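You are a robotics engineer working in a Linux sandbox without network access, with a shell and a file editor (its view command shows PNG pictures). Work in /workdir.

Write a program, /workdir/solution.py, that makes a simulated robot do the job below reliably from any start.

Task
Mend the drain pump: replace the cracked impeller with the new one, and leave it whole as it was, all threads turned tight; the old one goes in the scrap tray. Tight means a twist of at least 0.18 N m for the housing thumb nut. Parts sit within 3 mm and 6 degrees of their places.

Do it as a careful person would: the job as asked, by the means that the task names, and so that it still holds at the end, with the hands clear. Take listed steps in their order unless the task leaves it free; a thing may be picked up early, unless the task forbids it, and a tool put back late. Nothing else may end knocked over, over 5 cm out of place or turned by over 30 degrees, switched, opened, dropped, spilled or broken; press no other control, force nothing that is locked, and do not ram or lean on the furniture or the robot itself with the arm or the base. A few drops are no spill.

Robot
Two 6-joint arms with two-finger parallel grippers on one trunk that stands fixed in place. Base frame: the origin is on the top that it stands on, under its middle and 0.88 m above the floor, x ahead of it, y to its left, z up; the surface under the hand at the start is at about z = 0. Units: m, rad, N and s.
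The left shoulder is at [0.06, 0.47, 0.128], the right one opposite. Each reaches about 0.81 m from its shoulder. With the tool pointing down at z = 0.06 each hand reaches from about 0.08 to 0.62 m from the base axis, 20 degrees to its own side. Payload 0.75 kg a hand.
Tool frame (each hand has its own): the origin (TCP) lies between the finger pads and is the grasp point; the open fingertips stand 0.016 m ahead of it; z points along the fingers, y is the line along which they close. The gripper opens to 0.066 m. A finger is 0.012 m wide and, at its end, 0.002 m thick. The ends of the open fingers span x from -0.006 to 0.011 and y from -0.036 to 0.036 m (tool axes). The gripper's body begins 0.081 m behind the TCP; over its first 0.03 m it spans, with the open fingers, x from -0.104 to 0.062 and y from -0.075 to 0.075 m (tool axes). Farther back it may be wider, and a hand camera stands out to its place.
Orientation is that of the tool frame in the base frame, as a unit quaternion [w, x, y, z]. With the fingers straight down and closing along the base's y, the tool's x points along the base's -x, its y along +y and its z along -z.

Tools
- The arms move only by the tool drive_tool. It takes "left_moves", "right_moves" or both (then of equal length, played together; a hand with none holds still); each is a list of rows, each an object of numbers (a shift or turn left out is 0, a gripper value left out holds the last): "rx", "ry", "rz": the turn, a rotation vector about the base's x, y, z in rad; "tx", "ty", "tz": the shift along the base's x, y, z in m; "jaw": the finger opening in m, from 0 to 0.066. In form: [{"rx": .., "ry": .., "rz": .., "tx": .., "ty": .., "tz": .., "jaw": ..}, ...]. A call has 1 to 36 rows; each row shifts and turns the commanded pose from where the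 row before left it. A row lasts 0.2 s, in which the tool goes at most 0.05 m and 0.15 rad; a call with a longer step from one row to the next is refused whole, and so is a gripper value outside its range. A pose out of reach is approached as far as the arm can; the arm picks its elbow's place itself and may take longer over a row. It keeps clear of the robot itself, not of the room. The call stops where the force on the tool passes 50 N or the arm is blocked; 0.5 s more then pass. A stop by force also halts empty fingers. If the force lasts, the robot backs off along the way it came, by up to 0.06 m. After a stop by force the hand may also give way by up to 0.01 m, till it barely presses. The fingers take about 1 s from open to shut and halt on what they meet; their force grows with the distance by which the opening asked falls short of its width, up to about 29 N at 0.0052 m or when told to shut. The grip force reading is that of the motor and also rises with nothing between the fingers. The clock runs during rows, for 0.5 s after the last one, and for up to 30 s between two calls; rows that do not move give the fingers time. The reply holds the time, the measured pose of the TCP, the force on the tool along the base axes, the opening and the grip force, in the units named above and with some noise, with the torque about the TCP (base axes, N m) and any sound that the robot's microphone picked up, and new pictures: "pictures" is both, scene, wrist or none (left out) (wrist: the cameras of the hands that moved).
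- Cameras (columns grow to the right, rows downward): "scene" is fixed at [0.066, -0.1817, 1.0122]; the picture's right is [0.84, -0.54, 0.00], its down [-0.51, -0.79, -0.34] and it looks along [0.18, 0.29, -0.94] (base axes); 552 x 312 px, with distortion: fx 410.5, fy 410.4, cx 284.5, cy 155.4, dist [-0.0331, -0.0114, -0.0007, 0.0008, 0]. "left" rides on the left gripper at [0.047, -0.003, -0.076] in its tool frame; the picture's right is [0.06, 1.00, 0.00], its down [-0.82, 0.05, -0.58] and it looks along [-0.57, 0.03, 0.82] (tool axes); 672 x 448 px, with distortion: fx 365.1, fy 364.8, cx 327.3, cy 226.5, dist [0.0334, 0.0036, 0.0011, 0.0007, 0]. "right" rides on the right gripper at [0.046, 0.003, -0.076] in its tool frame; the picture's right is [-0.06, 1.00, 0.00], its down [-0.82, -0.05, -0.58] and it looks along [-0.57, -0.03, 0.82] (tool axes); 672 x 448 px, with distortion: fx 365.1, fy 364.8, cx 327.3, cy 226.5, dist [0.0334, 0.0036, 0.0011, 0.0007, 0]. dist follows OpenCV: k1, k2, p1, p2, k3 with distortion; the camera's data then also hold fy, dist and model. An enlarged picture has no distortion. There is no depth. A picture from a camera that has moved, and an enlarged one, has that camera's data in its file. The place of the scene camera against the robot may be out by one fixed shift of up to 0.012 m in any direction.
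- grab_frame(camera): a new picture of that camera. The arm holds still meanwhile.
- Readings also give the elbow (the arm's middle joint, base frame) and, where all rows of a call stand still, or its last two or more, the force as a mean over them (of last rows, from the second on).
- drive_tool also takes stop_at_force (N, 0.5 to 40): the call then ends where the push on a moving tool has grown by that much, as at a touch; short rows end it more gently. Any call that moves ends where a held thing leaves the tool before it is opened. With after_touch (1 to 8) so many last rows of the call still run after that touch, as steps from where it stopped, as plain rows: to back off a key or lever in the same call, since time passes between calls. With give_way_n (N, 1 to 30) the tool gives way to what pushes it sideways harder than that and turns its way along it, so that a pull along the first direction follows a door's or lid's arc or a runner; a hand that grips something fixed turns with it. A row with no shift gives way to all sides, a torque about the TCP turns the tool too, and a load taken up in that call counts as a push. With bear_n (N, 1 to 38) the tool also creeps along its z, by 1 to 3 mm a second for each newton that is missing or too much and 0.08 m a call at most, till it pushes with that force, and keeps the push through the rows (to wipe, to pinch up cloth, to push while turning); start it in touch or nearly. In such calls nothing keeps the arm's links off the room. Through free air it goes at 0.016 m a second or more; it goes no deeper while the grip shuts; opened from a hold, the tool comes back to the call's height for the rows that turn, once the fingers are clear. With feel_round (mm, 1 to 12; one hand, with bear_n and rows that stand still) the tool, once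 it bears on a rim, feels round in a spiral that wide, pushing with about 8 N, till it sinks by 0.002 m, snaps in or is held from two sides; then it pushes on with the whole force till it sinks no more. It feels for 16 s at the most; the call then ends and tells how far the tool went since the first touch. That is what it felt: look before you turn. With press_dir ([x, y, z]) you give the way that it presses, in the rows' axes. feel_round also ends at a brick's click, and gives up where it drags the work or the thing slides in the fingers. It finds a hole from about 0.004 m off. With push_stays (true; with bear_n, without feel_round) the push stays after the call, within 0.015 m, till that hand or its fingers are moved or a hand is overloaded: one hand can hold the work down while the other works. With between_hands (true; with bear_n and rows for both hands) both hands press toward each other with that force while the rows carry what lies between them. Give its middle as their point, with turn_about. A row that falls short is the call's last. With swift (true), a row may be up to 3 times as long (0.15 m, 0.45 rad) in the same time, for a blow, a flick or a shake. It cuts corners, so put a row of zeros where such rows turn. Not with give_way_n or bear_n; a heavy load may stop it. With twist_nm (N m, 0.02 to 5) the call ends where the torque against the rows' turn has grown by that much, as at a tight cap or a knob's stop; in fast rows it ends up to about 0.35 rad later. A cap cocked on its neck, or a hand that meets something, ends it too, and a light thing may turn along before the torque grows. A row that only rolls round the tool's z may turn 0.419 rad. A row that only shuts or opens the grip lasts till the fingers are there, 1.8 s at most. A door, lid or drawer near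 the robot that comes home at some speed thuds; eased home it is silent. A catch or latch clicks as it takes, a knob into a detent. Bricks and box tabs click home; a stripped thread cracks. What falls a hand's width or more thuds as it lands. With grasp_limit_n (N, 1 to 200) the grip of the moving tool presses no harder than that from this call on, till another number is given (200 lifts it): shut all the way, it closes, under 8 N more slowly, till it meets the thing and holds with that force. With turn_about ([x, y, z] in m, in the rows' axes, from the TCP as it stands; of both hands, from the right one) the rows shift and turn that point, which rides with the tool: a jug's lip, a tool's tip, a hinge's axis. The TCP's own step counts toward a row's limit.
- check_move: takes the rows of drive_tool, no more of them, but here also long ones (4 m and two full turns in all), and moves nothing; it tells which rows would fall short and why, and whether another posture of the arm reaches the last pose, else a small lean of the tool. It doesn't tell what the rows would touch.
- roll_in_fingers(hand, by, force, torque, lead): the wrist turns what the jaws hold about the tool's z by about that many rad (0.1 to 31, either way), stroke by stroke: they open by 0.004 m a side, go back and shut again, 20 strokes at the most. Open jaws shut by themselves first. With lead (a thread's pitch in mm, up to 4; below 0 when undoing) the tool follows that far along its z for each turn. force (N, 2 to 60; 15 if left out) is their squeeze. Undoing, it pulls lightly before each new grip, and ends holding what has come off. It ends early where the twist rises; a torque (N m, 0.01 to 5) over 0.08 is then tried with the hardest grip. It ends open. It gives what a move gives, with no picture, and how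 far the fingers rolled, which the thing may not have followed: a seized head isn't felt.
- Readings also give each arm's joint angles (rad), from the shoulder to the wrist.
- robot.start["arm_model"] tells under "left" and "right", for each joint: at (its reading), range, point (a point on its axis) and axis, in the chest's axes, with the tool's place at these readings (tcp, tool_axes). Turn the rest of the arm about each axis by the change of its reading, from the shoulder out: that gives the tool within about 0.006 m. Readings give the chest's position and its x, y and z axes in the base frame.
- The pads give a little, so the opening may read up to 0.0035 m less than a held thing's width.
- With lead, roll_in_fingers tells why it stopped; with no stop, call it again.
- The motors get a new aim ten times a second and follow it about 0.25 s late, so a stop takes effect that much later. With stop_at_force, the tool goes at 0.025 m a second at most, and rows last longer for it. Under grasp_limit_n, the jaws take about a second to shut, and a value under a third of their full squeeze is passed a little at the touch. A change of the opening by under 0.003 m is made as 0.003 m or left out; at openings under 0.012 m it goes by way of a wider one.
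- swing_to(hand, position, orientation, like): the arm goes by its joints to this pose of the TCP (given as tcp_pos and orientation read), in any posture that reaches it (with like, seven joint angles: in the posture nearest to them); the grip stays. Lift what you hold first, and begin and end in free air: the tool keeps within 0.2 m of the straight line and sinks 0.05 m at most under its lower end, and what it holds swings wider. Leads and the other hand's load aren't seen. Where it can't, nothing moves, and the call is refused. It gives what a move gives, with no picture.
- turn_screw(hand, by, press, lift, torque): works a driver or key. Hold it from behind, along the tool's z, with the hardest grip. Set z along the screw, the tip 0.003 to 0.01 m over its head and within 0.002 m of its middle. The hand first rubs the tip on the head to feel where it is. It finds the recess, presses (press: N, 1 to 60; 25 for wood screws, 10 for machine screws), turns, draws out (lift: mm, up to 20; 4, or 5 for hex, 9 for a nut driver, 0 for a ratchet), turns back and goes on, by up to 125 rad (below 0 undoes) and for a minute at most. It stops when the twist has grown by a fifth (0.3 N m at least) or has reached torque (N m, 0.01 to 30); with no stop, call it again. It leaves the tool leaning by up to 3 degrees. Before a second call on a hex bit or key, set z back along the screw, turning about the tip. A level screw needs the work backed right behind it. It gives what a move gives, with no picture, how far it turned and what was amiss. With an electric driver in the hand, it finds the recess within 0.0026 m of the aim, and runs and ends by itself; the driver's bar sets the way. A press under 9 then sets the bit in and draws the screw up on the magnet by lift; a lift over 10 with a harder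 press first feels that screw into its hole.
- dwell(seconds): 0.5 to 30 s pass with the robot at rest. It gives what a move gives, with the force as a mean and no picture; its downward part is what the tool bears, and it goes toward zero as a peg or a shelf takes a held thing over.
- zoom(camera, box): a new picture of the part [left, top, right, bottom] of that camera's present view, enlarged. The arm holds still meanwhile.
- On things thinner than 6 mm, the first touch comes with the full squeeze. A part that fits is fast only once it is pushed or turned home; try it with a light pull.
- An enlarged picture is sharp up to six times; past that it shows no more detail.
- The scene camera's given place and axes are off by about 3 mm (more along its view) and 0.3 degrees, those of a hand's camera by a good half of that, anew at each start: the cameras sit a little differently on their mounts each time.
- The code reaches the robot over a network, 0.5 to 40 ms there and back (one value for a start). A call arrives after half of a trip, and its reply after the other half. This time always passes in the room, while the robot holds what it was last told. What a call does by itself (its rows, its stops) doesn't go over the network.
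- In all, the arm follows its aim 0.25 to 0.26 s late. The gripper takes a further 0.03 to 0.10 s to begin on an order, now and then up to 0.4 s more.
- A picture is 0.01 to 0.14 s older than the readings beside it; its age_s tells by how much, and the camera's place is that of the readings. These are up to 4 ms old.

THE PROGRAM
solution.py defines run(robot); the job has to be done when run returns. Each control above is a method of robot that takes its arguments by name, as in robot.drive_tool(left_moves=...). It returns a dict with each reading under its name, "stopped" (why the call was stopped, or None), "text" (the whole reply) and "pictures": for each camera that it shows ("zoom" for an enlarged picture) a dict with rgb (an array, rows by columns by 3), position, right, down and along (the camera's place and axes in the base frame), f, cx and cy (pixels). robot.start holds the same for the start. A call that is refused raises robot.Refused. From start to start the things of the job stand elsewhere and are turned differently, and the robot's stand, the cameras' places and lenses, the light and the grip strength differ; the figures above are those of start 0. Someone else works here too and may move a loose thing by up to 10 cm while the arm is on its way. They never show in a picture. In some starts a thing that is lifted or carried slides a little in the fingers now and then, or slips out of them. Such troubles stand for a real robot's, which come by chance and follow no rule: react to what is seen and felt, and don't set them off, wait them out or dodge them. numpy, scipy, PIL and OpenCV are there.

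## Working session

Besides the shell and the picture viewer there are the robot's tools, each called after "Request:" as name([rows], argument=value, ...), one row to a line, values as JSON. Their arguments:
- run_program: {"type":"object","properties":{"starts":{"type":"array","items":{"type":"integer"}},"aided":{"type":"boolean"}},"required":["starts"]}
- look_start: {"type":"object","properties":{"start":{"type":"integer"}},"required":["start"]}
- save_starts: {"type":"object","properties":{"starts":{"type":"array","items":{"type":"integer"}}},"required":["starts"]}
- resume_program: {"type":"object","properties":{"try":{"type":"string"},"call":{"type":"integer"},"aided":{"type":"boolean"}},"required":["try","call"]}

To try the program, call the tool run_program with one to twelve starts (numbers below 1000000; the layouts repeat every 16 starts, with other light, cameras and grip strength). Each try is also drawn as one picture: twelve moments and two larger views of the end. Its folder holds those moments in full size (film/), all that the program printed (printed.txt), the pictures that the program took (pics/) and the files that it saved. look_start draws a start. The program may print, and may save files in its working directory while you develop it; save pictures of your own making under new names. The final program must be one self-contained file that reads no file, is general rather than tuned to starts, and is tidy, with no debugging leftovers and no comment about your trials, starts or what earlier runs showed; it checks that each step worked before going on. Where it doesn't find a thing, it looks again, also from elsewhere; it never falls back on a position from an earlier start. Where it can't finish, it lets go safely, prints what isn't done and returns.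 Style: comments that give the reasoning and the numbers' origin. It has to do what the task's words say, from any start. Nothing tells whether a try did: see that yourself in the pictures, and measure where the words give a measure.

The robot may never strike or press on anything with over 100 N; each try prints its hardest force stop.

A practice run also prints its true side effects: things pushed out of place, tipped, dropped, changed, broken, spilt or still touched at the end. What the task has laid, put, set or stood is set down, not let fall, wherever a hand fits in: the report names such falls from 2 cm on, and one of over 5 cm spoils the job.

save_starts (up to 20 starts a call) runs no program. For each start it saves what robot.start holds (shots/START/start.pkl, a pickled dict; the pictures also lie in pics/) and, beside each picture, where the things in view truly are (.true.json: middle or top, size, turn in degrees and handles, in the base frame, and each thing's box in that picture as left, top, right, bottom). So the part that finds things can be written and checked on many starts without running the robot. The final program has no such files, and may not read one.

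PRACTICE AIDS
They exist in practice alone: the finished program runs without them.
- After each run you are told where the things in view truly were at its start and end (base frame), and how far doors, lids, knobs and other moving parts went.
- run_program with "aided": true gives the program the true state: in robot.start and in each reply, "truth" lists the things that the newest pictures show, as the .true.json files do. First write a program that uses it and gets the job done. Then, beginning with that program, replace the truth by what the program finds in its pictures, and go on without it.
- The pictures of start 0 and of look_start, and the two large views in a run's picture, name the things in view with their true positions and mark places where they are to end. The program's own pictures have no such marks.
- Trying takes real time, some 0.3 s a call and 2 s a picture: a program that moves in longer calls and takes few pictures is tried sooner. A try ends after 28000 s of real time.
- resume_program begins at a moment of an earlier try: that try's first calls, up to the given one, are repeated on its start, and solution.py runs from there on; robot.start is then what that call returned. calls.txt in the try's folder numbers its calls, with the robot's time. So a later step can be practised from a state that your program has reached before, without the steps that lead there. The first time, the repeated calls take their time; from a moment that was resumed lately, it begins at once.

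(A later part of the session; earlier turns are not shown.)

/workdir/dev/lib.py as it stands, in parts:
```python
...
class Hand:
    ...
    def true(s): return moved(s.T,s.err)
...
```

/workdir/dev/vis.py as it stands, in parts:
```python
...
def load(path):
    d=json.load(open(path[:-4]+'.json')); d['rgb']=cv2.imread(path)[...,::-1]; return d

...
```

```bash
cd /workdir; cat src/c_vision.py
```

```text
# --------------------------------------------------------------------------------------- vision

GOOD_FIT = 0.6  # a right fit finds edges under 0.7 to 0.95 of an outline, a wrong one under 0.5


class View:
    """A picture without distortion, with the pose T of its camera and a mask of usable pixels."""

    def __init__(self, picture):
        self.f = np.array([picture["f"], picture.get("fy", picture["f"])])
        self.middle = np.array([picture["cx"], picture["cy"]])
        rgb = np.ascontiguousarray(picture["rgb"])
        if picture.get("dist") is not None:
            K = np.vstack([np.c_[np.diag(self.f), self.middle], UP])
            maps = cv2.initUndistortRectifyMap(K, np.array(picture["dist"], float), None, K,
                                               rgb.shape[1::-1], cv2.CV_32FC1)
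            rgb = cv2.remap(rgb, *maps, cv2.INTER_CUBIC, borderMode=cv2.BORDER_REPLICATE)
        axes = np.array([picture["right"], picture["down"], picture["along"]]).T
        self.T = pose(Rotation.from_matrix(axes).as_matrix(), picture["position"])
        self.size = np.array(rgb.shape[1::-1])
        # The square root gives edges in the shade about the weight of those in the light.
        self.image = cv2.GaussianBlur(16 * np.sqrt(rgb.astype(np.float32) + 4), (0, 0), 0.7)
        self.mask = np.zeros(rgb.shape[:2], np.uint8)
        self.mask[8:-8, 14:-14] = 1  # undistorting smears the border
        self.responses = {}

    def pixels(self, points):
        local = (np.asarray(points) - self.T[:3, 3]) @ self.T[:3, :3]
        return local[..., :2] / np.maximum(local[..., 2:], 5 * MM) * self.f + self.middle

    def scale(self, point):
        """Pixels per metre at this point."""
        return self.f[0] / max((point - self.T[:3, 3]) @ self.T[:3, 2], 0.02)

    def at_height(self, pixel, z):
        ray = self.T[:3, :3] @ np.r_[(pixel - self.middle) / self.f, 1]
        return self.T[:3, 3] + ray * (z - self.T[2, 3]) / ray[2]

    def usable(self, pixels):
        column, row = np.clip(pixels, 0, self.size - 1).astype(int).T
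        return self.mask[row, column] > 0

    def cover(self, points):
        """Leave out the convex body with these corners, and 4 pixels round it."""
        hull = cv2.convexHull(self.pixels(points).round().astype(np.int32))
        cv2.fillPoly(self.mask, [hull], 0)
        cv2.polylines(self.mask, [hull], True, 0, 8)
        self.responses = {}

    def across(self, points, along):
        """The pixels of edge points, and the directions across the edges in the picture."""
        pixels = self.pixels(points)
        tangent = unit(self.pixels(points + 0.1 * MM * along) - pixels)
        return pixels, tangent[:, ::-1] * [-1, 1]

    def nearest_edges(self, pixels, across, span):
        """For each pixel, the offset of the best edge within span, and its strength (0: none)."""
        offsets = np.arange(-span - 1, span + 1.1, 0.5)
        lines = pixels[:, None] + offsets[:, None] * across[:, None]
        profile = 0
        for side in (-1.5, 0, 1.5):  # three lines side by side even out the grain
            x, y = (lines + side * across[:, None, ::-1] * [1, -1]).astype(np.float32).T
            profile = profile + cv2.remap(self.image, x.T, y.T, cv2.INTER_LINEAR,
                                          borderMode=cv2.BORDER_REPLICATE) / 3
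        slope = np.sqrt(((profile[:, 2:] - profile[:, :-2]) ** 2).mean(2))
        before, here, after, offsets = slope[:, :-2], slope[:, 1:-1], slope[:, 2:], offsets[2:-2]
        peak = (here > before) & (here >= after) & (here > 2)  # grain stays under 2 a pixel
        merit = peak * np.sqrt(here) * np.exp(-(offsets / span) ** 2)
        best = np.arange(len(pixels)), merit.argmax(1)
        a, b, c = before[best], here[best], after[best]
        vertex = np.clip(0.5 * (a - c) / (a - 2 * b + c - 1e-9), -0.5, 0.5)
        return offsets[best[1]] + 0.5 * vertex, b * peak[best]

    def response(self, shrink):
        """How clearly an edge runs across each of 8 directions, in a picture so many times smaller."""
        if not self.responses:
            smooth = cv2.GaussianBlur(self.image, (0, 0), 0.7)
            dx, dy = (cv2.Sobel(smooth, -1, k, 1 - k, scale=1 / 8) for k in (1, 0))
            slopes = np.array([np.sqrt(((dx * np.cos(a) + dy * np.sin(a)) ** 2).mean(2))
                               for a in np.arange(8) * np.pi / 8], np.float32)
            slopes /= slopes.max(0) + 4  # so that strong edges do not drown faint ones
            self.responses[0] = (slopes - np.roll(slopes, 4, 0)) * self.mask
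        if shrink not in self.responses:
            self.responses[shrink] = np.array([cv2.GaussianBlur(r, (0, 0), shrink)[::shrink, ::shrink]
                                               for r in self.responses[0]])
        return self.responses[shrink]


def search(view, model, guesses, span, grain):
    """Slide each guessed pose by up to span, at its height, to where its outline meets most edges.

    grain is how far the outline may lie off the edges. Returns (merit, pose) pairs, best first.
    """
    found = []
    for T in guesses:
        scale = view.scale(T[:3, 3])
        shrink = max(1, round(grain * scale))
        reach = int(np.ceil(span * scale / shrink))
        pixels, across = view.across(*outline(model, T, view.T[:3, 3], thin=2))
        seen = (abs(pixels - view.size / 2) < view.size / 2 + reach * shrink).all(1)
        if seen.sum() < 20:
            continue
        column, row = (pixels[seen] / shrink).round().astype(int).T + reach + 1
        direction = (heading(across[seen].T) * 8 / np.pi).round().astype(int) % 8
        padded = np.pad(view.response(shrink), [(0, 0)] + [(2 * reach + 1, 2 * reach + 2)] * 2)
        windows = np.lib.stride_tricks.sliding_window_view(padded, (2 * reach + 1,) * 2, (1, 2))
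        merit = sum(windows[index] for index in zip(direction, row, column)) / len(pixels)
        slide = (np.array(np.unravel_index(merit.argmax(), merit.shape))[::-1] - reach) * shrink
        place = view.at_height(view.pixels(T[:3, 3]) + slide, T[2, 3])
        found.append((merit.max() * np.hypot(1.5, shrink), pose(T[:3, :3], place)))
    return sorted(found, key=lambda entry: -entry[0])


def refine(view, model, T, level, spans):
    """Pull a model's outline onto the nearest edges by robust Gauss-Newton steps."""
    free = [0, 1, 2, 5] if level else list(range(6))
    damping = np.diag(np.array([1e3] * 3 + [10] * 3)[free])
    for span in spans:
        points, along = outline(model, T, view.T[:3, 3])
        pixels, across = view.across(points, along)
        seen = view.usable(pixels)
        if seen.sum() < 40:
            return 0.0, T
        local, pixels, across = apply(inv(T), points[seen]), pixels[seen], across[seen]
        offset, strength = view.nearest_edges(pixels, across, span)
        edges = pixels + offset[:, None] * across
        rates = np.array([((view.pixels(points[seen] + 1e-6 * axis) - pixels) * across).sum(1)
                          for axis in np.eye(3)]).T / 1e-6
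        J = np.c_[rates, np.cross(points[seen] - T[:3, 3], rates)][:, free]
        for _ in range(5):
            miss = ((edges - view.pixels(apply(T, local))) * across).sum(1)
            weighted = J.T * (strength / (strength + 6) / (1 + (4 * miss / span) ** 2))
            step = np.zeros(6)
            step[free] = np.linalg.solve(weighted @ J + damping, weighted @ miss)
            T = moved(T, step)
    return np.mean((abs(miss) < 1) & (strength > 0)), T


def fit(view, model, guesses, level=False):
    """The best fit near the guessed poses: the share of the outline that lies on edges, and the pose.

    With level, the tilt stays as guessed.
    """
    fits = [refine(view, model, T, level, (8, 6, 4, 3, 2, 2)) for T in guesses]
    for a, b, c in ((1, 1, 1), (-1, -1, 1), (1, -1, -1), (-1, 1, -1)):
        # An outline can catch on a neighbouring edge, so shake it by 1% in depth and 1.5 degrees.
        T = max(fits, key=lambda entry: entry[0])[1]
        shake = np.r_[0.01 * c * (T[:3, 3] - view.T[:3, 3]), 0.02 * np.array([a, b, 0]) * (not level)]
        fits.append(refine(view, model, moved(T, shake), level, (6, 4, 3, 2, 2)))
    return max(fits, key=lambda entry: entry[0])


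# One finger in the tool frame with the grip shut (mm): three of its edges, and its corners.
FINGER_EDGES = MM * np.array([[(-0.6, 0, 16.3), (-17.3, 4.6, -30)],
                              [(-0.6, -0.1, 16.3), (9.1, -0.1, 16.3)],
                              [(9.1, 2.5, 16.3), (18.6, 21.8, -30)]])
FINGER_HULLS = [MM * np.array(corners) for corners in (
    [(-0.6, 0, 16.3), (9.1, 0, 16.3), (9.1, 2.5, 16.3), (22.7, 30, -50), (-33.5, 9, -75)],
    [(22.7, 30, -50), (30, 60, -60), (-30, 60, -75), (-33.5, 9, -75)])]


def on_fingers(points, opening):
    """These points of the finger model, on each of the two fingers."""
    return [(points + [0, opening / 2, 0]) * [1, side, 1] for side in (1, -1)]


def find_mount(view, mount, opening):
    """Correct a camera's pose on its hand, which is up to 4 mm off, by where it sees the fingers."""
    ends = np.vstack(on_fingers(FINGER_EDGES, opening))
    points = np.linspace(ends[:, 0], ends[:, 1], 18)[1:-1].reshape(-1, 3)
    along = np.tile(unit(ends[:, 1] - ends[:, 0]), (16, 1))

    def seen_after(step):
        view.T = moved(mount, step)
        return view.across(points, along)

    def misses(step, edges, across):
        return np.r_[((edges - seen_after(step)[0]) * across).sum(1), 300 * step]

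    grid = itertools.product(*(np.linspace(-4 * MM, 4 * MM, count) for count in (9, 11, 5)))
    step = max((np.r_[offset, 0, 0, 0] for offset in grid),
               key=lambda s: np.minimum(view.nearest_edges(*seen_after(s), 2)[1], 25).mean())
    for span in (8, 4, 2):
        pixels, across = seen_after(step)
        offset, strength = view.nearest_edges(pixels, across, span)
        found = pixels + offset[:, None] * across, across * (strength > 6)[:, None]
        step = least_squares(misses, step, args=found, loss="soft_l1", f_scale=0.5, x_scale=MM).x
    return moved(mount, step)
```

```bash
cd /workdir; cat src/d_arm.py
```

```text
# ----------------------------------------------------------------------------------------- arms

JOINTS = [0, 1, 3, 4, 5, 6]  # of the seven joint readings, the third is not used
# Shoulder and elbow stick, then slip by 1 to 4 mm at the hand; the wrist joints hardly do. So the
# last millimetres are made by the wrist alone, with the shoulder's lift if the height is off.
WRIST, WRIST_AND_LIFT = [3, 4, 5], [1, 3, 4, 5]
# How far (rad) the command leads each joint while it creeps forward (first row) and backward, with
# the hand 0.37 m from the shoulder, and the change per metre of reach. Each move corrects these.
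LEAD = np.array([[4, 3, 0, 1, -6, 6], [-4, -18, -19, -1, -7, -4]]) / 1000
LEAD_PER_REACH = np.array([[0, -25, 0, 0, 0, 0], [0, -95, -25, 0, 0, 0]]) / 1000
ROW_KEYS = ("tx", "ty", "tz", "rx", "ry", "rz")
WIDE_OPEN = 0.066


class Arm:
    """One arm with its gripper and camera. Its moves aim at true poses, not at read ones."""

    def __init__(self, robot, name):
        self.robot, self.name, self.side = robot, name, 1 if name == "left" else -1
        model = robot.start["arm_model"][name]
        self.axes = unit(np.array(model["axis"], float)[JOINTS])
        self.pivots, self.zero, self.limits = (
            np.array(model[key], float)[JOINTS] for key in ("point", "at", "range"))
        self.tool = pose(Rotation.from_matrix(np.array(model["tool_axes"]).T).as_matrix(), model["tcp"])
        chest = robot.start["chest position"]
        self.pivots, self.tool = self.pivots + chest, shift(*chest) @ self.tool
        self.error = np.zeros(6)  # from the read pose to the true one; see correction
        self.held, self.hold = None, np.eye(4)  # the part in the fingers; its pose in the tool frame
        self.lead = LEAD.copy()
        self.read(robot.start)
        self.command = self.q + self.leads(self.q).mean(0)  # the joint angles the motors aim at
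        view = View(robot.start["pictures"][name])
        self.mount = find_mount(view, inv(self.reading) @ view.T, self.opening)

    # Kinematics

    def forward(self, q):
        """The tool's pose and its Jacobian at these joint angles."""
        T, axes, pivots = np.eye(4), [], []
        for axis, pivot, angle in zip(self.axes, self.pivots, q - self.zero):
            axes.append(T[:3, :3] @ axis)
            pivots.append(apply(T, pivot))
            T = T @ shift(*pivot) @ turn(*axis * angle) @ shift(*-pivot)
        T = T @ self.tool
        return T, np.c_[np.cross(axes, T[:3, 3] - np.array(pivots)), axes].T

    def solve(self, target, q):
        """The joint angles for a read pose, in the posture of q."""
        for _ in range(40):
            T, J = self.forward(q)
            step = np.linalg.solve(J, between(T, target))
            q = q + step * min(1, 0.3 / (abs(step[:5]).max() + 1e-12))
            if abs(step).max() < 1e-5:
                break
        return np.r_[q[:5], (q[5] + np.pi) % (2 * np.pi) - np.pi]

    def stretch(self, target):
        """The distance from the shoulder to the wrist, which is 0.2 m behind the TCP."""
        return norm(apply(self.as_read(target), -0.2 * UP) - self.pivots[1])

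    def reaches(self, target):
        """Whether the arm works well there: elbow bent (straight, it spans 0.606 m), no joint at a stop."""
        if self.stretch(target) > 0.590:
            return False
        goal = self.as_read(target)
        q = self.solve(goal, self.q)
        return (norm(between(self.forward(q)[0], goal)) < MM
                and (q > self.limits[:, 0] + 0.05).all() and (q < self.limits[:, 1] - 0.05).all())

    def drawn_in(self, target):
        """The pose, moved toward the shoulder at its height as far as is needed to reach it."""
        inward = unit(self.pivots[1, :2] - target[:2, 3])
        for _ in range(200):
            if self.stretch(target) > 0.597:
                target = shift(*inward * MM) @ target
        return target

    # True and read poses

    def correction(self, T):
        """The reading's error near T. Its rotation arises in the arm, so it swings round with it."""
        swing = turn(z=heading(T[:3, 3] - self.pivots[1]))
        return np.r_[self.error[:3], apply(swing, self.error[3:])]

    def as_read(self, target):
        return moved(target, -self.correction(target))

    @property
    def pose(self):
        return moved(self.reading, self.correction(self.reading))

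    def is_at(self, true_pose):
        step = between(self.reading, true_pose)
        swing = turn(z=-heading(true_pose[:3, 3] - self.pivots[1]))
        self.error = np.r_[step[:3], apply(swing, step[3:])]

    def off(self, target):
        """What is left of the way to a pose of the hand, measured at the underside of what it holds."""
        return between(self.pose @ self.hold, target @ self.hold)

    # Motion

    def read(self, reply):
        w, x, y, z = reply[self.name + "_orientation"]
        self.reading = pose(Rotation.from_quat([x, y, z, w]).as_matrix(), reply[self.name + "_tcp_pos"])
        # The pose is read more finely than the joints are.
        self.q = self.solve(self.reading, np.array(reply[self.name + "_joint angles"])[JOINTS])
        self.opening = reply[self.name + "_gripper_width"]
        self.push, self.twist = reply[self.name + "_ft_force"][2], reply[self.name + "_wrist_torque"][2]
        self.sounds = " ".join(line for line in reply["text"].splitlines() if line.startswith("heard"))

    def leads(self, q):
        reach = norm(self.forward(q)[0][:2, 3] - self.pivots[1, :2])
        return self.lead + LEAD_PER_REACH * (reach - 0.37)

    def rows_to(self, command, pace=0.03, spin=0.13, ease=False):
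        """Rows that take the motors' aim to these joint angles, the TCP along a straight line."""
        start, first, last = self.command, self.forward(self.command)[0], self.forward(command)[0]
        line = last[:3, 3] - first[:3, 3]
        way = [self.forward(q)[0] for q in np.linspace(start, command, 5)]
        angle = 4 * max(norm(between(A, B)[3:]) for A, B in zip(way, way[1:]))
        count = int(max(norm(line) / pace, angle / spin)) + 1
        shares = np.cumsum([1] * (count - 1) + ([0.6, 0.3, 0.1] if ease else [1])) / count
        rows, T = [], first
        for share in shares:
            rotation = self.forward(start + share * (command - start))[0][:3, :3]
            # The robot rounds rows to four places; do the same, so as not to lose track of its aim.
            step = between(T, pose(rotation, first[:3, 3] + share * line)).round(4)
            rows.append(dict(zip(ROW_KEYS, step.tolist())))
            T = moved(T, step)
        self.command = self.solve(T, command)
        return rows

    def drive(self, rows):
        for first in range(0, len(rows), 36):
            reply = self.robot.drive_tool(**{self.name + "_moves": rows[first:first + 36]})
            self.read(reply)
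            if reply["stopped"]:
                self.read(self.robot.dwell(seconds=1))  # fingers that have lost their hold shut
            lost = self.held and self.opening < self.held.width - 8 * MM
            if reply["stopped"] or lost:
                self.command = self.q + self.leads(self.q).mean(0)
                why = f"the {self.held.name} slipped out" if lost else reply["stopped"]
                if lost:
                    self.forget_held()
                raise Setback(why)

    def go(self, target, joints=None, pace=0.03, jaw=None, touching=False):
        """Move to a true pose in one go, leading each joint by what its friction takes.

        With joints, only these move, and the tilt that comes of it is let be.
        """
        goal = self.as_read(self.drawn_in(target))
        before, J = self.q, self.forward(self.q)[1]
        if joints is None:
            way = between(self.reading, goal)
            q = self.solve(goal, before)
            first, last = (np.linalg.solve(j, way) for j in (J, self.forward(q)[1]))
            first[5] = last[5] = q[5] - before[5]  # the roll may take the long way round
        else:
            way = between(self.reading @ self.hold, goal @ self.hold)
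            J[:3] += np.cross(J[3:].T, self.reading[:3, :3] @ self.hold[:3, 3]).T
            kept = [0, 1, 5] if joints == WRIST else [0, 1, 2, 5]
            first = last = np.zeros(6)
            last[joints] = np.linalg.solve(J[np.ix_(kept, joints)], way[kept])
            q = before + last

        def led(angles, motion):
            forward, backward = self.leads(angles)
            return angles + (forward + backward + (forward - backward) * np.clip(motion / 0.002, -1, 1)) / 2

        rows = self.rows_to(led(before, first))
        rows += self.rows_to(led(q, last), pace, ease=abs(q - before).max() > 0.02)
        if jaw is not None:
            rows[0]["jaw"] = jaw
        self.drive(rows)
        if not touching:
            gain = np.where(abs(self.q - before) < 0.002, 0.7, 0.4)  # more for a joint that stuck
            share = np.where([last > 0, last < 0], 1, 0.2) * (abs(last) > 0.003)
            share[:, 3:5] = 1  # these two have next to no play, so both directions are as one
            self.lead += gain * share * np.clip(q - self.q, -0.01, 0.01)

    def steer(self, aim, tolerance, tries=8):
        """Move until the hand is within tolerance of the pose that aim() gives after each move."""
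        target = aim()
        for _ in range(tries):
            off = self.off(target)
            sideways, height, lean = norm(off[:2]), abs(off[2]), norm(off[3:5])
            if sideways < tolerance and height < 1.5 * MM and lean < 1.5 * DEG and abs(off[5]) < 15 * tolerance:
                return
            if sideways > 4 * MM or height > 5 * MM or lean > 1.5 * DEG:
                self.go(target)
            else:
                self.go(target, WRIST_AND_LIFT if height > 1.5 * MM else WRIST)
            target = aim()
        if norm(self.off(target)[:3]) > 4 * MM + tolerance:
            raise Setback("the hand does not get to its place")

    def lower(self, target, joints=None):
        """Sink toward a pose in short steps. Tells whether something stopped the hand above it.

        The arm yields about 1 mm per newton, so the touch stays under 10 N.
        """
        step = 4 * MM
        for _ in range(40):
            left = -self.off(target)[2]
            if left < MM:
                return False
            self.go(shift(z=left - step) @ target, joints, pace=3 * MM, touching=True)
            stuck = left + self.off(target)[2] < 0.2 * step
            if stuck and step > 4 * MM:
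                return True
            step = 7 * MM if stuck else 4 * MM  # one short step may be lost to friction alone
        return True

    def slack(self):
        """Rows that take the strain off the joints, so that the hand neither creeps nor lunges."""
        return self.rows_to(self.q + self.leads(self.q).mean(0))

    def roll_to(self, angle):
        """Rows that roll the last joint to this angle; a pure roll may go at 0.419 rad a row."""
        angle = np.clip(angle, *self.limits[5] * 0.995)
        return self.rows_to(np.r_[self.command[:5], angle], spin=0.4)

    def mean_twist(self):
        """The torque about the vertical, from four readings: one alone has 0.03 N m of noise."""
        readings = [self.twist]
        for _ in range(3):
            self.read(self.robot.dwell(seconds=0.5))
            readings.append(self.twist)
        return np.mean(readings)

    # Gripper and camera

    def grip(self, part):
        self.drive(self.slack() + [{"jaw": 0.0}, {}])
        if abs(self.opening - part.width) > 3.5 * MM:
            self.drive([{"jaw": part.width + 12 * MM}])
            raise Setback(f"the fingers did not close on the {part.name}")
        self.held, self.hold = part, inv(self.pose) @ part.pose

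    def release(self, gap=12 * MM):
        self.drive(self.slack())
        self.forget_held()
        self.drive([{"jaw": min(self.opening + gap, WIDE_OPEN)}, {}])

    def forget_held(self):
        self.held.pose = self.pose @ self.hold
        self.held, self.hold = None, np.eye(4)

    def look(self, at=None, width=None):
        """A picture from the hand, without the fingers; enlarged to this width round a point, if given."""
        if at is None:
            self.lens = view = View(self.robot.grab_frame(camera=self.name)["pictures"][self.name])
        else:
            lens = copy.copy(self.lens)
            lens.T = self.pose @ self.mount
            half = lens.size / 2 * np.clip(width * lens.scale(at) / lens.size[0], 1 / 6, 0.9)
            middle = np.clip(lens.pixels(at), half, lens.size - 1 - half)
            corners = np.r_[middle - half, middle + half].round().astype(int).tolist()
            view = View(self.robot.zoom(camera=self.name, box=corners)["pictures"]["zoom"])
        view.T = self.pose @ self.mount
        for hull in FINGER_HULLS:
            for corners in on_fingers(hull, self.opening):
                view.cover(apply(self.pose, corners))
        return view
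```

```bash
cd /workdir; cat dev/lib.py; cat solution.py
```

```text
from vis import *
import pickle,time
np.set_printoptions(suppress=True,linewidth=200)
DOWN=np.diag([-1.,1,-1])
def down(yaw=0,pitch=0): return rot([0,0,np.radians(yaw)])@rot([0,np.radians(pitch),0])@DOWN
def twist(A,B): return np.r_[B[:3,3]-A[:3,3],rotvec(B[:3,:3]@A[:3,:3].T)]
def moved(A,x): return pose(rot(x[3:])@A[:3,:3],A[:3,3]+x[:3])
def show(x): return f'{(x[:3]*1000).round(1)}mm {np.degrees(x[3:]).round(1)}d'
def shift(x,y,z): return pose(None,[x,y,z])
def log(*a):
    with open('log.txt','a') as f: print(*a,file=f)
O=pose(rot([0,-np.pi/2,0]),[0,-.0185,.019])
MOTOR=[Box([-.055,-.075,-.082],[.055,.075,-.064],.002,edges='ts',tag='base'),Box([-.038,-.058,-.007],[.038,.058,0],.002,tag='plate'),
       Box([-.026,-.034,-.068],[.054,.034,-.025],edges='')]
HOUSING=[Cyl(.031,0,.036,tag='body'),Cyl(.016,.036,.054,edges='bs',tag='neck'),Cyl(.016,.05,.062,edges='t',tag='rim'),Cyl(.013,.05,.062,edges='t',solid=False,tag='bore'),
       Cyl(.017,.055,.057,edges='s',tag='bead'),Box([-.01,-.057,0],[.01,.057,.007],.0003,tag='ear',crease=True),
       Cyl(.01,.03,.063,O,edges='s',tag='out'),Cyl(.01,0,.071,O,edges='t',tag='oend'),Cyl(.0075,.06,.071,O,edges='t',solid=False,tag='obore')]
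def NUT(T=None): return [Cyl(.0127,.004,.014,T,tag='nut'),Cyl(.0031,.01,.014,T,edges='t',solid=False,tag='hole'),Cyl(.008,0,.005,T,edges='')]
PUMP=MOTOR+HOUSING+NUT(shift(0,.047,.007))+NUT(shift(0,-.047,.007))
def finger_lines(w):
    return [((np.array(a)+[0,w/2,0])*[1,s,1],(np.array(b)+[0,w/2,0])*[1,s,1]) for s in(-1,1) for a,b in
      (([-.0006,0,.0163],[-.0173,.0046,-.03]),([-.0006,-.0001,.0163],[.0091,-.0001,.0163]),([.0091,.0025,.0163],[.0186,.0218,-.03]))]
def finger_mask(v,mount,w):
    m=np.zeros(v.rgb.shape[:2],np.uint8)
    for s in(-1,1):
        P=np.array([[-.0006,0,.0163],[.0091,0,.0163],[.0091,.0025,.0163],[.0227,.03,-.05],[.03,.06,-.06],[-.03,.06,-.075],[-.0335,.009,-.075]])
        uv=v.px(apply(inv(mount),(P+[0,w/2,0])*[1,s,1]))
        cv2.fillPoly(m,[uv.round().astype(np.int32)],1)
    v.mask=cv2.dilate(m,np.ones((9,9)))
def calibrate(v,mount,w):
    t=np.linspace(.08,.92,16)[:,None]; L=finger_lines(w)
    P=np.vstack([a+t*(b-a) for a,b in L]);D=np.vstack([0*t+(b-a)/np.linalg.norm(b-a) for a,b in L])
    def score(x):
        Pc,uv,n=normals(v,inv(moved(mount,x)),P,D); return np.minimum(peaks(v,uv,n,2)[1],25).mean()
    x=max((np.array([a,b,c,0,0,0])/1000 for a in np.arange(-4,4.1,1) for b in np.arange(-4,4.1,.8) for c in(-4,-2,0,2,4)),key=score)
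    for rng in(8,4,2):
        Pc,uv,n=normals(v,inv(moved(mount,x)),P,D); off,g=peaks(v,uv,n,rng); q=uv+off[:,None]*n
        o=least_squares(lambda x:np.r_[((q-v.px(apply(inv(moved(mount,x)),P)))*n).sum(1)*(g>6),x*[300,300,300,300,300,300]],x,loss='soft_l1',f_scale=.5,x_scale=1e-3);x=o.x
    log('calib',show(x),np.median(abs(o.fun)))
    return moved(mount,x)
from fit0 import coarse
def fit(v,model,C,n=4):
    rs=np.random.RandomState(0); out=[refine(v,model,C)]
    for i in range(n):
        c=max(out,key=lambda o:o[1])[0]
        out.append(refine(v,model,pose(rot(rs.randn(3)*.025)@c[:3,:3],c[:3,3]*(1+rs.randn()*.01)),(8,6,4,3,2,2)))
    return max(out,key=lambda o:o[1])
JO=[0,1,3,4,5,6]
class Hand:
    def __init__(s,robot,h):
        s.robot,s.h=robot,h; s.take(robot.start); s.model=robot.start['arm_model'][h]
        s.hi=np.array([4,2,0,1,-6,4])/1000; s.lo=np.array([-4,-19,-13,-1,-7,-4])/1000
        s.qc=s.q+(s.hi+s.lo)/2; s.qc=s.ik(pose(DOWN,s.fk(s.qc)[0][:3,3]),s.qc)
        s.err=np.zeros(6)
        v=View(robot.start['pictures'][h]); s.nominal=inv(s.T)@v.T; s.mount=calibrate(v,s.nominal,s.width)
    def __getstate__(s): return {k:v for k,v in s.__dict__.items() if k not in('robot','r','v')}
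    def take(s,r):
        h=s.h; q=r[h+'_orientation']; s.r=r
        s.T=pose(Rot.from_quat([*q[1:],q[0]]).as_matrix(),r[h+'_tcp_pos'])
        s.q=np.array(r[h+'_joint angles'])[JO]; s.w=np.r_[r[h+'_ft_force'],r[h+'_wrist_torque']]
        s.width=r[h+'_gripper_width']; s.grip=r[h+'_grasp_force']
        return r
    def fk(s,q):
        m=s.model; A=np.eye(4); ax=[];pt=[]
        for i,qi in zip(JO,q):
            a=np.array(m['axis'][i]);a/=np.linalg.norm(a);p=np.array(m['point'][i])
            ax.append(A[:3,:3]@a);pt.append(apply(A,p)); R=rot(a*(qi-m['at'][i])); A=A@pose(R,p-R@p)
        T=A@pose(Rot.from_matrix(np.array(m['tool_axes']).T).as_matrix(),m['tcp'])
        return shift(0,0,.128)@T,np.array([np.r_[np.cross(a,T[:3,3]-p),a] for a,p in zip(ax,pt)]).T
    def true(s): return moved(s.T,s.err)
    def rows(s,A,B,lin=.03,ang=.12,ease=True):
        x=twist(A,B); n=int(max(1,np.ceil(np.linalg.norm(x[:3])/lin),np.ceil(np.linalg.norm(x[3:])/ang)))
        f=[1]*(n-1)+([.6,.3,.1] if ease and (np.linalg.norm(x[:3])>.004 or np.linalg.norm(x[3:])>.03) else [1])
        return [dict(zip(['tx','ty','tz','rx','ry','rz'],map(float,x*k/n))) for k in f]
    carry=np.zeros(6)
    def drive(s,rows,**k):
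        for r in rows:
            if 'tx' in r:
                keys=['tx','ty','tz','rx','ry','rz']; x=np.array([r.get(c,0) for c in keys])+s.carry; y=x.round(4); s.carry=x-y; r.update(zip(keys,map(float,y)))
        while len(rows)>36: s.take(s.robot.drive_tool(**{s.h+'_moves':rows[:30]})); rows=rows[30:]
        r=s.take(s.robot.drive_tool(**{s.h+'_moves':rows},**k))
        if r['stopped']: log('STOPPED',r['stopped'])
        return r
    def ik(s,G,q):
        for i in range(40):
            T,J=s.fk(q); d=np.linalg.solve(J,twist(T,G)); q=q+d*min(1,.3/(abs(d).max()+1e-12))
            if abs(d).max()<1e-6: break
        return q
    def to(s,qc,**k):
        rows=s.rows(s.fk(s.qc)[0],s.fk(qc)[0],**k); s.qc=qc; return rows
    def go(s,target,jaw=None,rest=0,lin=.03,ang=.12,only=None,learn=True,**k):
        s.q=s.ik(s.T,s.q); x=twist(s.T,moved(target,-s.err)); T,J=s.fk(s.q); q0=s.q
        if only is None:
            q1=s.ik(moved(T,x),s.q); d0=np.linalg.solve(J,x); d1=np.linalg.solve(s.fk(q1)[1],x)
        else:
            ax=[0,1,2,5] if 1 in only else [0,1,5]
            d0=np.zeros(6); d0[only]=np.linalg.solve(J[np.ix_(ax,only)],x[ax]); d1=d0; q1=s.q+d0
        mid=(s.hi+s.lo)/2; half=(s.hi-s.lo)/2
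        l0=mid+half*np.clip(d0/.002,-1,1); l1=mid+half*np.clip(d1/.002,-1,1)
        rows=s.to(s.q+l0,ease=False)+s.to(q1+l1,lin=lin,ang=ang)+[{} for _ in range(rest)]
        if jaw is not None: rows[0]['jaw']=jaw
        r=s.drive(rows,**k); res=q1-s.q
        log(s.h,'t',r['time'],'go',only,show(x),'res',show(twist(s.true(),target)),'lag',((s.qc-s.q)*1000).round(),'F',s.w[:3])
        if learn:
            stuck=abs(s.q-q0)<.002
            g=np.where(stuck,.7,.4)*np.clip(res,-.008,.008)*((abs(d1)>.003)|(half<.002)); s.hi=s.hi+g*np.where((d1>0)|(half<.002),1,.2);s.lo=s.lo+g*np.where((d1<0)|(half<.002),1,.2)
        return r
    def view(s,box=None):
        r=s.robot.grab_frame(camera=s.h) if box is None else s.robot.zoom(camera=s.h,box=[int(b) for b in box])
        v=View(r['pictures'][s.h if box is None else 'zoom']); finger_mask(v,s.mount,s.width); s.truth={}
        for t in r.get('truth',[]): s.truth.setdefault(t['name'],[]).append(t)
        v.T=s.true()@s.mount
        return v
    def locate(s,W,model,wide=False):
        v=s.view(); C=inv(v.T)@W
        if wide: C=coarse(v,model,C)
        C,sc=fit(v,model,C); T=W@inv(C)@inv(s.mount); s.err=twist(s.T,T); v.T=T@s.mount
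        log(s.h,'locate',round(sc,2),'err',show(s.err))
        save(v,model,C); s.v=v
        with open('obs.pkl','ab') as f: pickle.dump((s.h,s.q,s.T,T,sc,s.w),f)
        return sc
    def servo(s,target,W,model,tol=.0006,n=6):
        for i in range(n):
            x=twist(s.true(),target); fine=np.linalg.norm(x[:2])<.004 and np.linalg.norm(x[3:])<.02 and abs(x[2])<.005
            s.go(target,only=None if not fine else [1,3,4,5] if abs(x[2])>.0015 else [3,4,5]); s.locate(W,model); x=twist(s.true(),target); log('   off',show(x))
            if np.linalg.norm(x[:2])<tol and abs(x[2])<.0015 and np.linalg.norm(x[3:])<.02: break
N=[0]
def save(v,model,C):
    N[0]+=1; cv2.imwrite(f'fit{N[0]:03d}.jpg',draw(v,model,C,1)); pickle.dump((dict(rgb=v.rgb,K=v.K,T=v.T,mask=v.mask),C),open(f'fit{N[0]:03d}.pkl','wb'))
def restore(robot,run):
    L,R,*rest=pickle.load(open(f'/workdir/runs/{run}/state.pkl','rb')); L.robot=R.robot=robot
    return (L,R,*rest)
def snap(H,*names,box=None):
    v=H.view(box); N[0]+=1; cv2.imwrite(f'fit{N[0]:03d}.jpg',v.rgb[...,::-1]); pickle.dump((dict(rgb=v.rgb,K=v.K,T=v.T,mask=v.mask),None),open(f'fit{N[0]:03d}.pkl','wb'))
    o=[(n[-8:],t['centre'],t['yaw'],t['tilt']) for n in H.truth for t in H.truth[n] if any(k in n for k in names)]
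    log('## snap',N[0],o); return o

e6=np.eye(6)[5]
def roll(H,a,ang=.3):
    """a>0: anticlockwise from above"""
    return H.to(H.qc+e6*a*np.sign(H.fk(H.q)[1][5,5]),ang=ang,ease=False)
def up(H,dz,**k): return H.go(shift(0,0,dz)@H.true(),**k)
def rz(a): return pose(rot([0,0,np.radians(a)]))
IMP=[Cyl(.021,0,.0016),Cyl(.0065,.0016,.0225,edges='ts')]+[Placed(rz(30+60*k),Box([.005,-.001,.0016],[.0206,.001,.0118],0,edges='ts',crease=True)) for k in range(6)]
BARE=MOTOR+[Cyl(.026,0,.005,edges='t'),Cyl(.027,0,.0025,edges='t'),Poly([[-.029,-.0335,0],[-.029,-.0265,0],[-.036,-.03,0]],3)]+[Cyl(.003,0,.016,shift(0,y,0)) for y in(-.047,.047)]
def put(T,M): return [Placed(T,m) for m in M]
def zoom(H,P,h,*n):
    v=H.view(); u=v.px(apply(inv(v.T),P)); u=np.clip(u,[1.5*h,h],[671-1.5*h,447-h]); snap(H,*n,box=[u[0]-1.5*h,u[1]-h,u[0]+1.5*h,u[1]+h])
import sys
sys.path.insert(0,'/workdir/dev')
from lib import *
def run(robot):
    L,R,W=restore(robot,'017_start0')
    def at(s,x,y,z,o=.004,p=0): return W@pose(down(-90*s,p),[x,y,z])@shift(-o,0,-.016)
    def extra(r): return [l for l in r['text'].split('\n') if not l.startswith(('right','chest','left','time','truth'))]
    for i in range(5):
        L.go(at(1,0,0,.041)); L.go(at(1,0,0,.041),only=[3,4,5]); L.go(at(1,0,0,.03),only=[1,3,4,5],learn=False,lin=.004)
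        if twist(L.true(),at(1,0,0,.03))[2]>-.005: break
    for z in(.022,.018,.014,.010,.006,.002,-.002,-.006):
        r=L.go(at(1,0,0,z),learn=False); log('##',z,L.w[:3],extra(r))
    L.go(L.true()); L.drive([{'jaw':.03},{}]); L.go(at(1,0,0,.09),jaw=.05); snap(L,'cracked','motor')
    P=pose(rot([0,0,-.035]),[.28,.328,0])
    L.go(at(1,.03,.27,.09)); L.go(at(1,.03,.33,.02)); L.locate(P,HOUSING,True); zoom(L,apply(P,[0,.047,0]),50)
    def ah(z): return P@pose(down(0),[0,0,z])@shift(-.004,0,-.016)
    L.go(ah(.1)); snap(L,'p housing'); t=L.truth['pump housing'][0]
    P=pose(rot([0,0,np.radians(t['yaw']+90)]),t['centre'])@shift(.02,0,-.031)
    L.go(ah(.1)); assert L.locate(P,HOUSING,True)>.6
    L.servo(ah(.07),P,HOUSING,.001,2); L.servo(ah(.042),P,HOUSING,.001,2)
    L.drive([{'jaw':.02},{}]); L.locate(P,HOUSING); G=inv(L.true())@P; log('##',G.round(4))
    L.go(ah(.19)); L.err=np.r_[.0021,-.0018,0,np.radians([1,-2.5,-2.7])]
    def hz(x,y,z): return W@shift(x,y,z)@inv(G)
    L.go(hz(0,.1,.045)); snap(L,'p housing'); L.go(hz(0,0,.045)); snap(L,'p housing')
    R.go(W@pose(down(70,-30),[-.08,-.22,.08]),jaw=.066)
    pickle.dump((L,R,W,G),open('state0.pkl','wb')); log('## state0',R.r['time'])
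    for dx,dy in((0,0),(.0015,0),(0,.0025),(-.003,0),(0,0)):
        L.go(hz(dx,dy,.021)); L.go(hz(dx,dy,.021),only=[3,4,5]); snap(L,'p housing'); zoom(R,apply(W,[0,0,0]),100)
        for z in(.008,-.004):
            r=L.go(hz(dx,dy,z),learn=False,lin=.004); log('##',z,L.w[:3],extra(r),show(twist(L.true(),hz(0,0,0)))); snap(L,'p housing')
        zoom(R,apply(W,[0,0,0]),100)
        L.go(hz(dx,dy,.035),learn=False)
    pickle.dump((L,R,W,G),open('state.pkl','wb'))
```

View /workdir/start0/pics/000_scene.png

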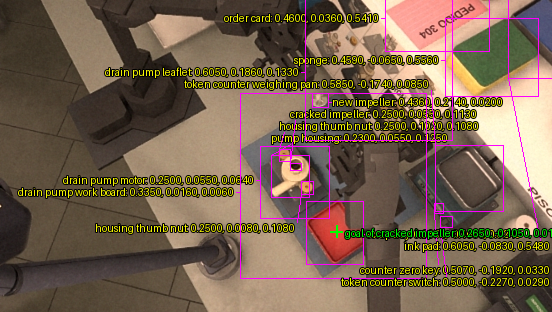

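```bash
cd /workdir; cat mont.py tab.py; ls runs; ls runs/019* | head -50; python3 - <<'E'
import pickle
s=pickle.load(open('shots/0/start.pkl','rb'))
print(s.keys()); print(s['text'][:3000])
print({k:{a:(b if a!='rgb' else b.shape) for a,b in v.items()} for k,v in s['pictures'].items()})
E
ls shots/0 shots/0/pics; cat shots/0/pics/000_scene.true.json | head -c 3000
```

```text
import sys,cv2,numpy as np,os
# usage: mont.py out cols scale [flip] files...
out,cols,sc=sys.argv[1],int(sys.argv[2]),float(sys.argv[3]); fs=sys.argv[4:]
flip=fs[0]=='flip'
if flip: fs=fs[1:]
ims=[]
for f in fs:
    i=cv2.imread(f)
    if flip: i=i[::-1,::-1].copy()
    i=cv2.resize(i,None,fx=sc,fy=sc,interpolation=cv2.INTER_AREA if sc<1 else cv2.INTER_CUBIC)
    cv2.putText(i,os.path.basename(f)[:-4],(3,14),0,0.45,(0,255,255),1)
    ims.append(i)
H=max(i.shape[0] for i in ims);W=max(i.shape[1] for i in ims)
rows=(len(ims)+cols-1)//cols
o=np.zeros((rows*H,cols*W,3),np.uint8)
for k,i in enumerate(ims): o[k//cols*H:k//cols*H+i.shape[0],k%cols*W:k%cols*W+i.shape[1]]=i
cv2.imwrite(out,o)
import json,sys,glob
for s in map(int,sys.argv[1:]):
    t=json.load(open(f'shots/{s}/pics/000_scene.true.json'))['things']
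    print('---',s)
    for x in t:
        if any(k in x['name'] for k in ['pump','impeller','nut','scrap tray']):
            print('  ',x['name'].ljust(24),x.get('centre'),x.get('size'),x.get('yaw'),x.get('tilt'),x.get('foot_top_z'))
    print('   others',[(x['name'],x.get('centre')) for x in t if not any(k in x['name'] for k in ['pump','impeller','nut','scrap'])])
002_start1
003_start0
004_start0
005_start0
005_start3
007_start0
008_start5
009_start0
010_start0
011_start0
012_start0
013_start0
013_start1
013_start3
013_start5
014_start0
015_start0
016_start0
017_start0
018_start0
019_start0
calls.txt
film
film.png
fit001.jpg
fit001.pkl
fit002.jpg
fit002.pkl
fit003.jpg
fit003.pkl
fit004.jpg
fit004.pkl
fit005.jpg
fit005.pkl
fit006.jpg
fit006.pkl
fit007.jpg
fit007.pkl
fit008.jpg
fit008.pkl
fit009.jpg
fit009.pkl
fit010.jpg
fit010.pkl
fit011.jpg
fit011.pkl
fit012.jpg
fit012.pkl
fit013.jpg
fit013.pkl
fit014.jpg
fit014.pkl
fit015.jpg
fit015.pkl
fit016.jpg
fit016.pkl
fit017.jpg
fit017.pkl
fit018.jpg
fit018.pkl
fit019.jpg
fit019.pkl
fit020.jpg
fit020.pkl
fit021.jpg
fit021.pkl
fit022.jpg
fit022.pkl
fit023.jpg
fit023.pkl
fit024.jpg
dict_keys(['stopped', 'text', 'time', 'left_tcp_pos', 'left_orientation', 'left_ft_force', 'left_wrist_torque', 'left_gripper_width', 'left_grasp_force', 'left_joint angles', 'left_elbow', 'right_tcp_pos', 'right_orientation', 'right_ft_force', 'right_wrist_torque', 'right_gripper_width', 'right_grasp_force', 'right_joint angles', 'right_elbow', 'chest position', 'chest axes', 'pictures', 'arm_model'])
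time: 0.0
left_tcp_pos: [0.2995, 0.1897, 0.3051]
left_orientation: [-0.007, 0.002, 1.0, 0.008]
left_ft_force: [-0.3, 0.3, -0.5]
left_wrist_torque: [-0.01, -0.02, 0.02]
left_gripper_width: 0.0659
left_grasp_force: 0.0
left_joint angles: [0.864, 0.084, 0.0, 1.208, 0.0, 1.873, 0.86]
left_elbow: [0.1149, 0.4061, 0.4219]
right_tcp_pos: [0.2746, -0.0864, 0.3043]
right_orientation: [-0.006, -0.004, 1.0, -0.01]
right_ft_force: [0.0, 0.9, 0.6]
right_wrist_torque: [0.01, -0.01, 0.01]
right_gripper_width: 0.0659
right_grasp_force: 0.1
right_joint angles: [1.059, 0.391, 0.0, 0.763, 0.002, 2.011, 1.051]
right_elbow: [0.143, -0.3219, 0.3829]
chest position: [-0.0, -0.0, 0.1279]
chest axes: [[1.0, 0.0, 0.0], [0.0, 1.0, 0.0], [0.0, 0.0, 1.0]]
{'scene': {'position': array([ 0.066 , -0.1817,  1.0122]), 'right': array([ 0.8434, -0.5373,  0.    ]), 'down': array([-0.5054, -0.7933, -0.3394]), 'along': array([ 0.1824,  0.2863, -0.9406]), 'f': 410.5, 'cx': 284.5, 'cy': 155.4, 'fy': 410.4, 'dist': array([-0.0331, -0.0114, -0.0007,  0.0008,  0.    ]), 'model': 'radial', 'age_s': 0.127, 'rgb': (312, 552, 3)}, 'right': {'position': array([ 0.2283, -0.0828,  0.3801]), 'right': array([ 0.0504,  0.9985, -0.0206]), 'down': array([ 0.8236, -0.0299,  0.5664]), 'along': array([ 0.565 , -0.0455, -0.8239]), 'f': 365.1, 'cx': 327.3, 'cy': 226.5, 'fy': 364.8, 'dist': array([0.0334, 0.0036, 0.0011, 0.0007, 0.    ]), 'model': 'radial', 'age_s': 0.112, 'rgb': (448, 672, 3)}, 'left': {'position': array([0.2538, 0.1852, 0.3812]), 'right': array([-0.0566,  0.9983,  0.0161]), 'down': array([0.8244, 0.0377, 0.5647]), 'along': array([ 0.5632,  0.0452, -0.8251]), 'f': 365.1, 'cx': 327.3, 'cy': 226.5, 'fy': 364.8, 'dist': array([0.0334, 0.0036, 0.0011, 0.0007, 0.    ]), 'model': 'radial', 'age_s': 0.134, 'rgb': (448, 672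, 3)}}
shots/0:
pics
start.pkl

shots/0/pics:
000_left.json
000_left.png
000_left.true.json
000_right.json
000_right.png
000_right.true.json
000_scene.json
000_scene.png
000_scene.true.json
{"time_s": 0.0, "things": [{"name": "pump housing", "centre": [0.23, 0.055, 0.125], "size": [0.114, 0.102, 0.062], "yaw": -90.0, "tilt": 0, "foot_top_z": [0.094, 0.156], "box": [271, 155, 309, 197]}, {"name": "new impeller", "centre": [0.436, 0.214, 0.02], "size": [0.042, 0.042, 0.023], "yaw": -155.0, "tilt": 29, "foot_top_z": [-0.004, 0.044], "box": [312, 93, 328, 107]}, {"name": "housing thumb nut", "centre": [0.25, 0.102, 0.108], "size": [0.025, 0.025, 0.014], "yaw": -90.0, "tilt": 0, "foot_top_z": [0.101, 0.115], "box": [279, 149, 290, 161]}, {"name": "housing thumb nut", "centre": [0.25, 0.008, 0.108], "size": [0.025, 0.025, 0.014], "yaw": -90.0, "tilt": 0, "foot_top_z": [0.101, 0.115], "box": [301, 181, 313, 194]}, {"name": "cracked impeller", "centre": [0.25, 0.055, 0.113], "size": [0.042, 0.042, 0.023], "yaw": -90.0, "tilt": 0, "foot_top_z": [0.101, 0.124], "box": [290, 163, 301, 170]}, {"name": "drainer scrap", "top": [0.265, -0.105, 0.016], "size": [0.114, 0.094], "yaw": -90.0}, {"name": "scrap tray", "centre": [0.265, -0.105, 0.024], "size": [0.12, 0.1, 0.025], "yaw": -90.0, "tilt": 0, "foot_top_z": [0.012, 0.037], "box": [306, 201, 363, 264]}, {"name": "drain pump motor", "centre": [0.25, 0.055, 0.064], "size": [0.15, 0.11, 0.104], "yaw": -90.0, "tilt": 0, "foot_top_z": [0.012, 0.116], "box": [260, 146, 329, 218]}, {"name": "sponge", "centre": [0.459, -0.065, 0.556], "corners": [[0.414, -0.094, 0.543], [0.503, -0.097, 0.557], [0.505, -0.037, 0.543], [0.416, -0.034, 0.543]], "top_z": 0.572, "box": [445, 18, 538, 96]}, {"name": "drain pump work board", "centre": [0.335, 0.016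, 0.006], "size": [0.38, 0.31, 0.012], "yaw": -90.0, "tilt": 0, "foot_top_z": [0.0, 0.012], "box": [240, 93, 426, 278]}, {"name": "order card", "centre": [0.46, 0.036, 0.541], "size": [0.127, 0.076, 0.002], "yaw": -180.0, "tilt": 0, "foot_top_z": [0.539, 0.543], "box": [385, -11, 489, 51]}, {"name": "drain pump leaflet", "centre": [0.605, 0.186, 0.133], "size": [0.42, 0.193, 0.265], "yaw": -90.0, "tilt": 0, "foot_top_z": [0.0, 0.265], "box": [305, -11, 452, 140]}, {"name": "counter zero key", "centre": [0.507, -0.192, 0.033], "handles": [[0.504, -0.192, 0.033]], "moves": "slides", "axis": [1.0, 0.0, 0.0], "now": -0.0, "shut_open": [0.0, 0.003], "box": [434, 203, 443, 213]}, {"name": "token counter switch", "centre": [0.5, -0.227, 0.029], "handles": [[0.494, -0.227, 0.027]], "moves": "turns", "axis": [0.0, 1.0, 0.0], "pivot": [0.51, -0.227, 0.033], "now": -0.0, "shut_open": [0.0, 40.0], "box": [440, 216, 452, 227]}, {"name": "token counter weighing pan", "centre": [0.585, -0.174, 0.085], "moves": "slides", "axis": [0.0, 0.0, -1.0], "now": 0.0, "shut_open": [-0.002, 0.024], "box": [435, 145, 503, 211]}, {"name": "ink pad", "centre": [0.605, -0.083, 0.548], "size": [0.11, 0.144, 0.016], "yaw": -88.0, "tilt": 0, "foot_top_z": [0.54, 0.556], "box": [508, -9, 572, 78]}]}
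```

```bash
cd /workdir; python3 - <<'E'
import json,glob
for s in list(range(16))+[16,17,26,27,32,1003,20012,999999]:
    T={}
    for c in('scene','left','right'):
        for x in json.load(open(f'shots/{s}/pics/000_{c}.true.json'))['things']: T.setdefault(x['name'],x)
    m=T['drain pump motor']; n=T.get('new impeller'); t=T['scrap tray']; b=T['drain pump work board']
    print(s,'pump',m['centre'][:2],m['yaw']+90,'z',T['pump housing']['foot_top_z'][0],'| imp',n and (n['centre'],n['yaw'],n['tilt'],[round(n['centre'][i]-m['centre'][i],3) for i in(0,1)]),'| tray',[round(t['centre'][i]-m['centre'][i],3) for i in(0,1)],t['yaw'],'| board',[round(b['centre'][i]-m['centre'][i],3) for i in(0,1)],b['yaw']+90)
E
python3 mont.py /tmp/m.png 3 0.7 flip shots/{0,2,9,12,14,15}/pics/000_left.png
```

```text
0 pump [0.25, 0.055] 0.0 z 0.094 | imp ([0.436, 0.214, 0.02], -155.0, 29, [0.186, 0.159]) | tray [0.015, -0.16] -90.0 | board [0.085, -0.039] 0.0
1 pump [0.258, 0.057] -2.0 z 0.089 | imp ([0.454, 0.19, 0.019], 131.0, 0, [0.196, 0.133]) | tray [0.008, -0.16] -92.0 | board [0.083, -0.043] -2.0
2 pump [0.23, 0.079] 0.0 z 0.088 | imp ([0.327, 0.081, 0.018], -90.0, 0, [0.097, 0.002]) | tray [0.014, -0.16] -90.0 | board [0.085, -0.041] 0.0
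3 pump [0.251, 0.07] 3.0 z 0.089 | imp ([0.28, 0.191, 0.019], -46.0, 0, [0.029, 0.121]) | tray [0.023, -0.159] -87.0 | board [0.087, -0.035] 3.0
4 pump [0.216, 0.081] 0.0 z 0.087 | imp ([0.326, 0.091, 0.016], -139.0, 0, [0.11, 0.01]) | tray [0.014, -0.16] -90.0 | board [0.085, -0.04] 0.0
5 pump [0.275, 0.01] -2.0 z 0.087 | imp ([0.414, 0.139, 0.016], 135.0, 0, [0.139, 0.129]) | tray [0.01, -0.16] -92.0 | board [0.084, -0.042] -2.0
6 pump [0.273, 0.04] 3.0 z 0.087 | imp ([0.425, 0.195, 0.017], -103.0, 0, [0.152, 0.155]) | tray [0.023, -0.159] -87.0 | board [0.087, -0.036] 3.0
7 pump [0.278, 0.002] 1.0 z 0.094 | imp ([0.462, 0.13, 0.023], 72.0, 0, [0.184, 0.128]) | tray [0.019, -0.16] -89.0 | board [0.086, -0.038] 1.0
8 pump [0.273, 0.008] -2.0 z 0.09 | imp ([0.448, 0.142, 0.02], -83.0, 0, [0.175, 0.134]) | tray [0.009, -0.16] -92.0 | board [0.084, -0.043] -2.0Traceback (most recent call last):
  File "<stdin>", line 6, in <module>
KeyError: 'drain pump motor'
```

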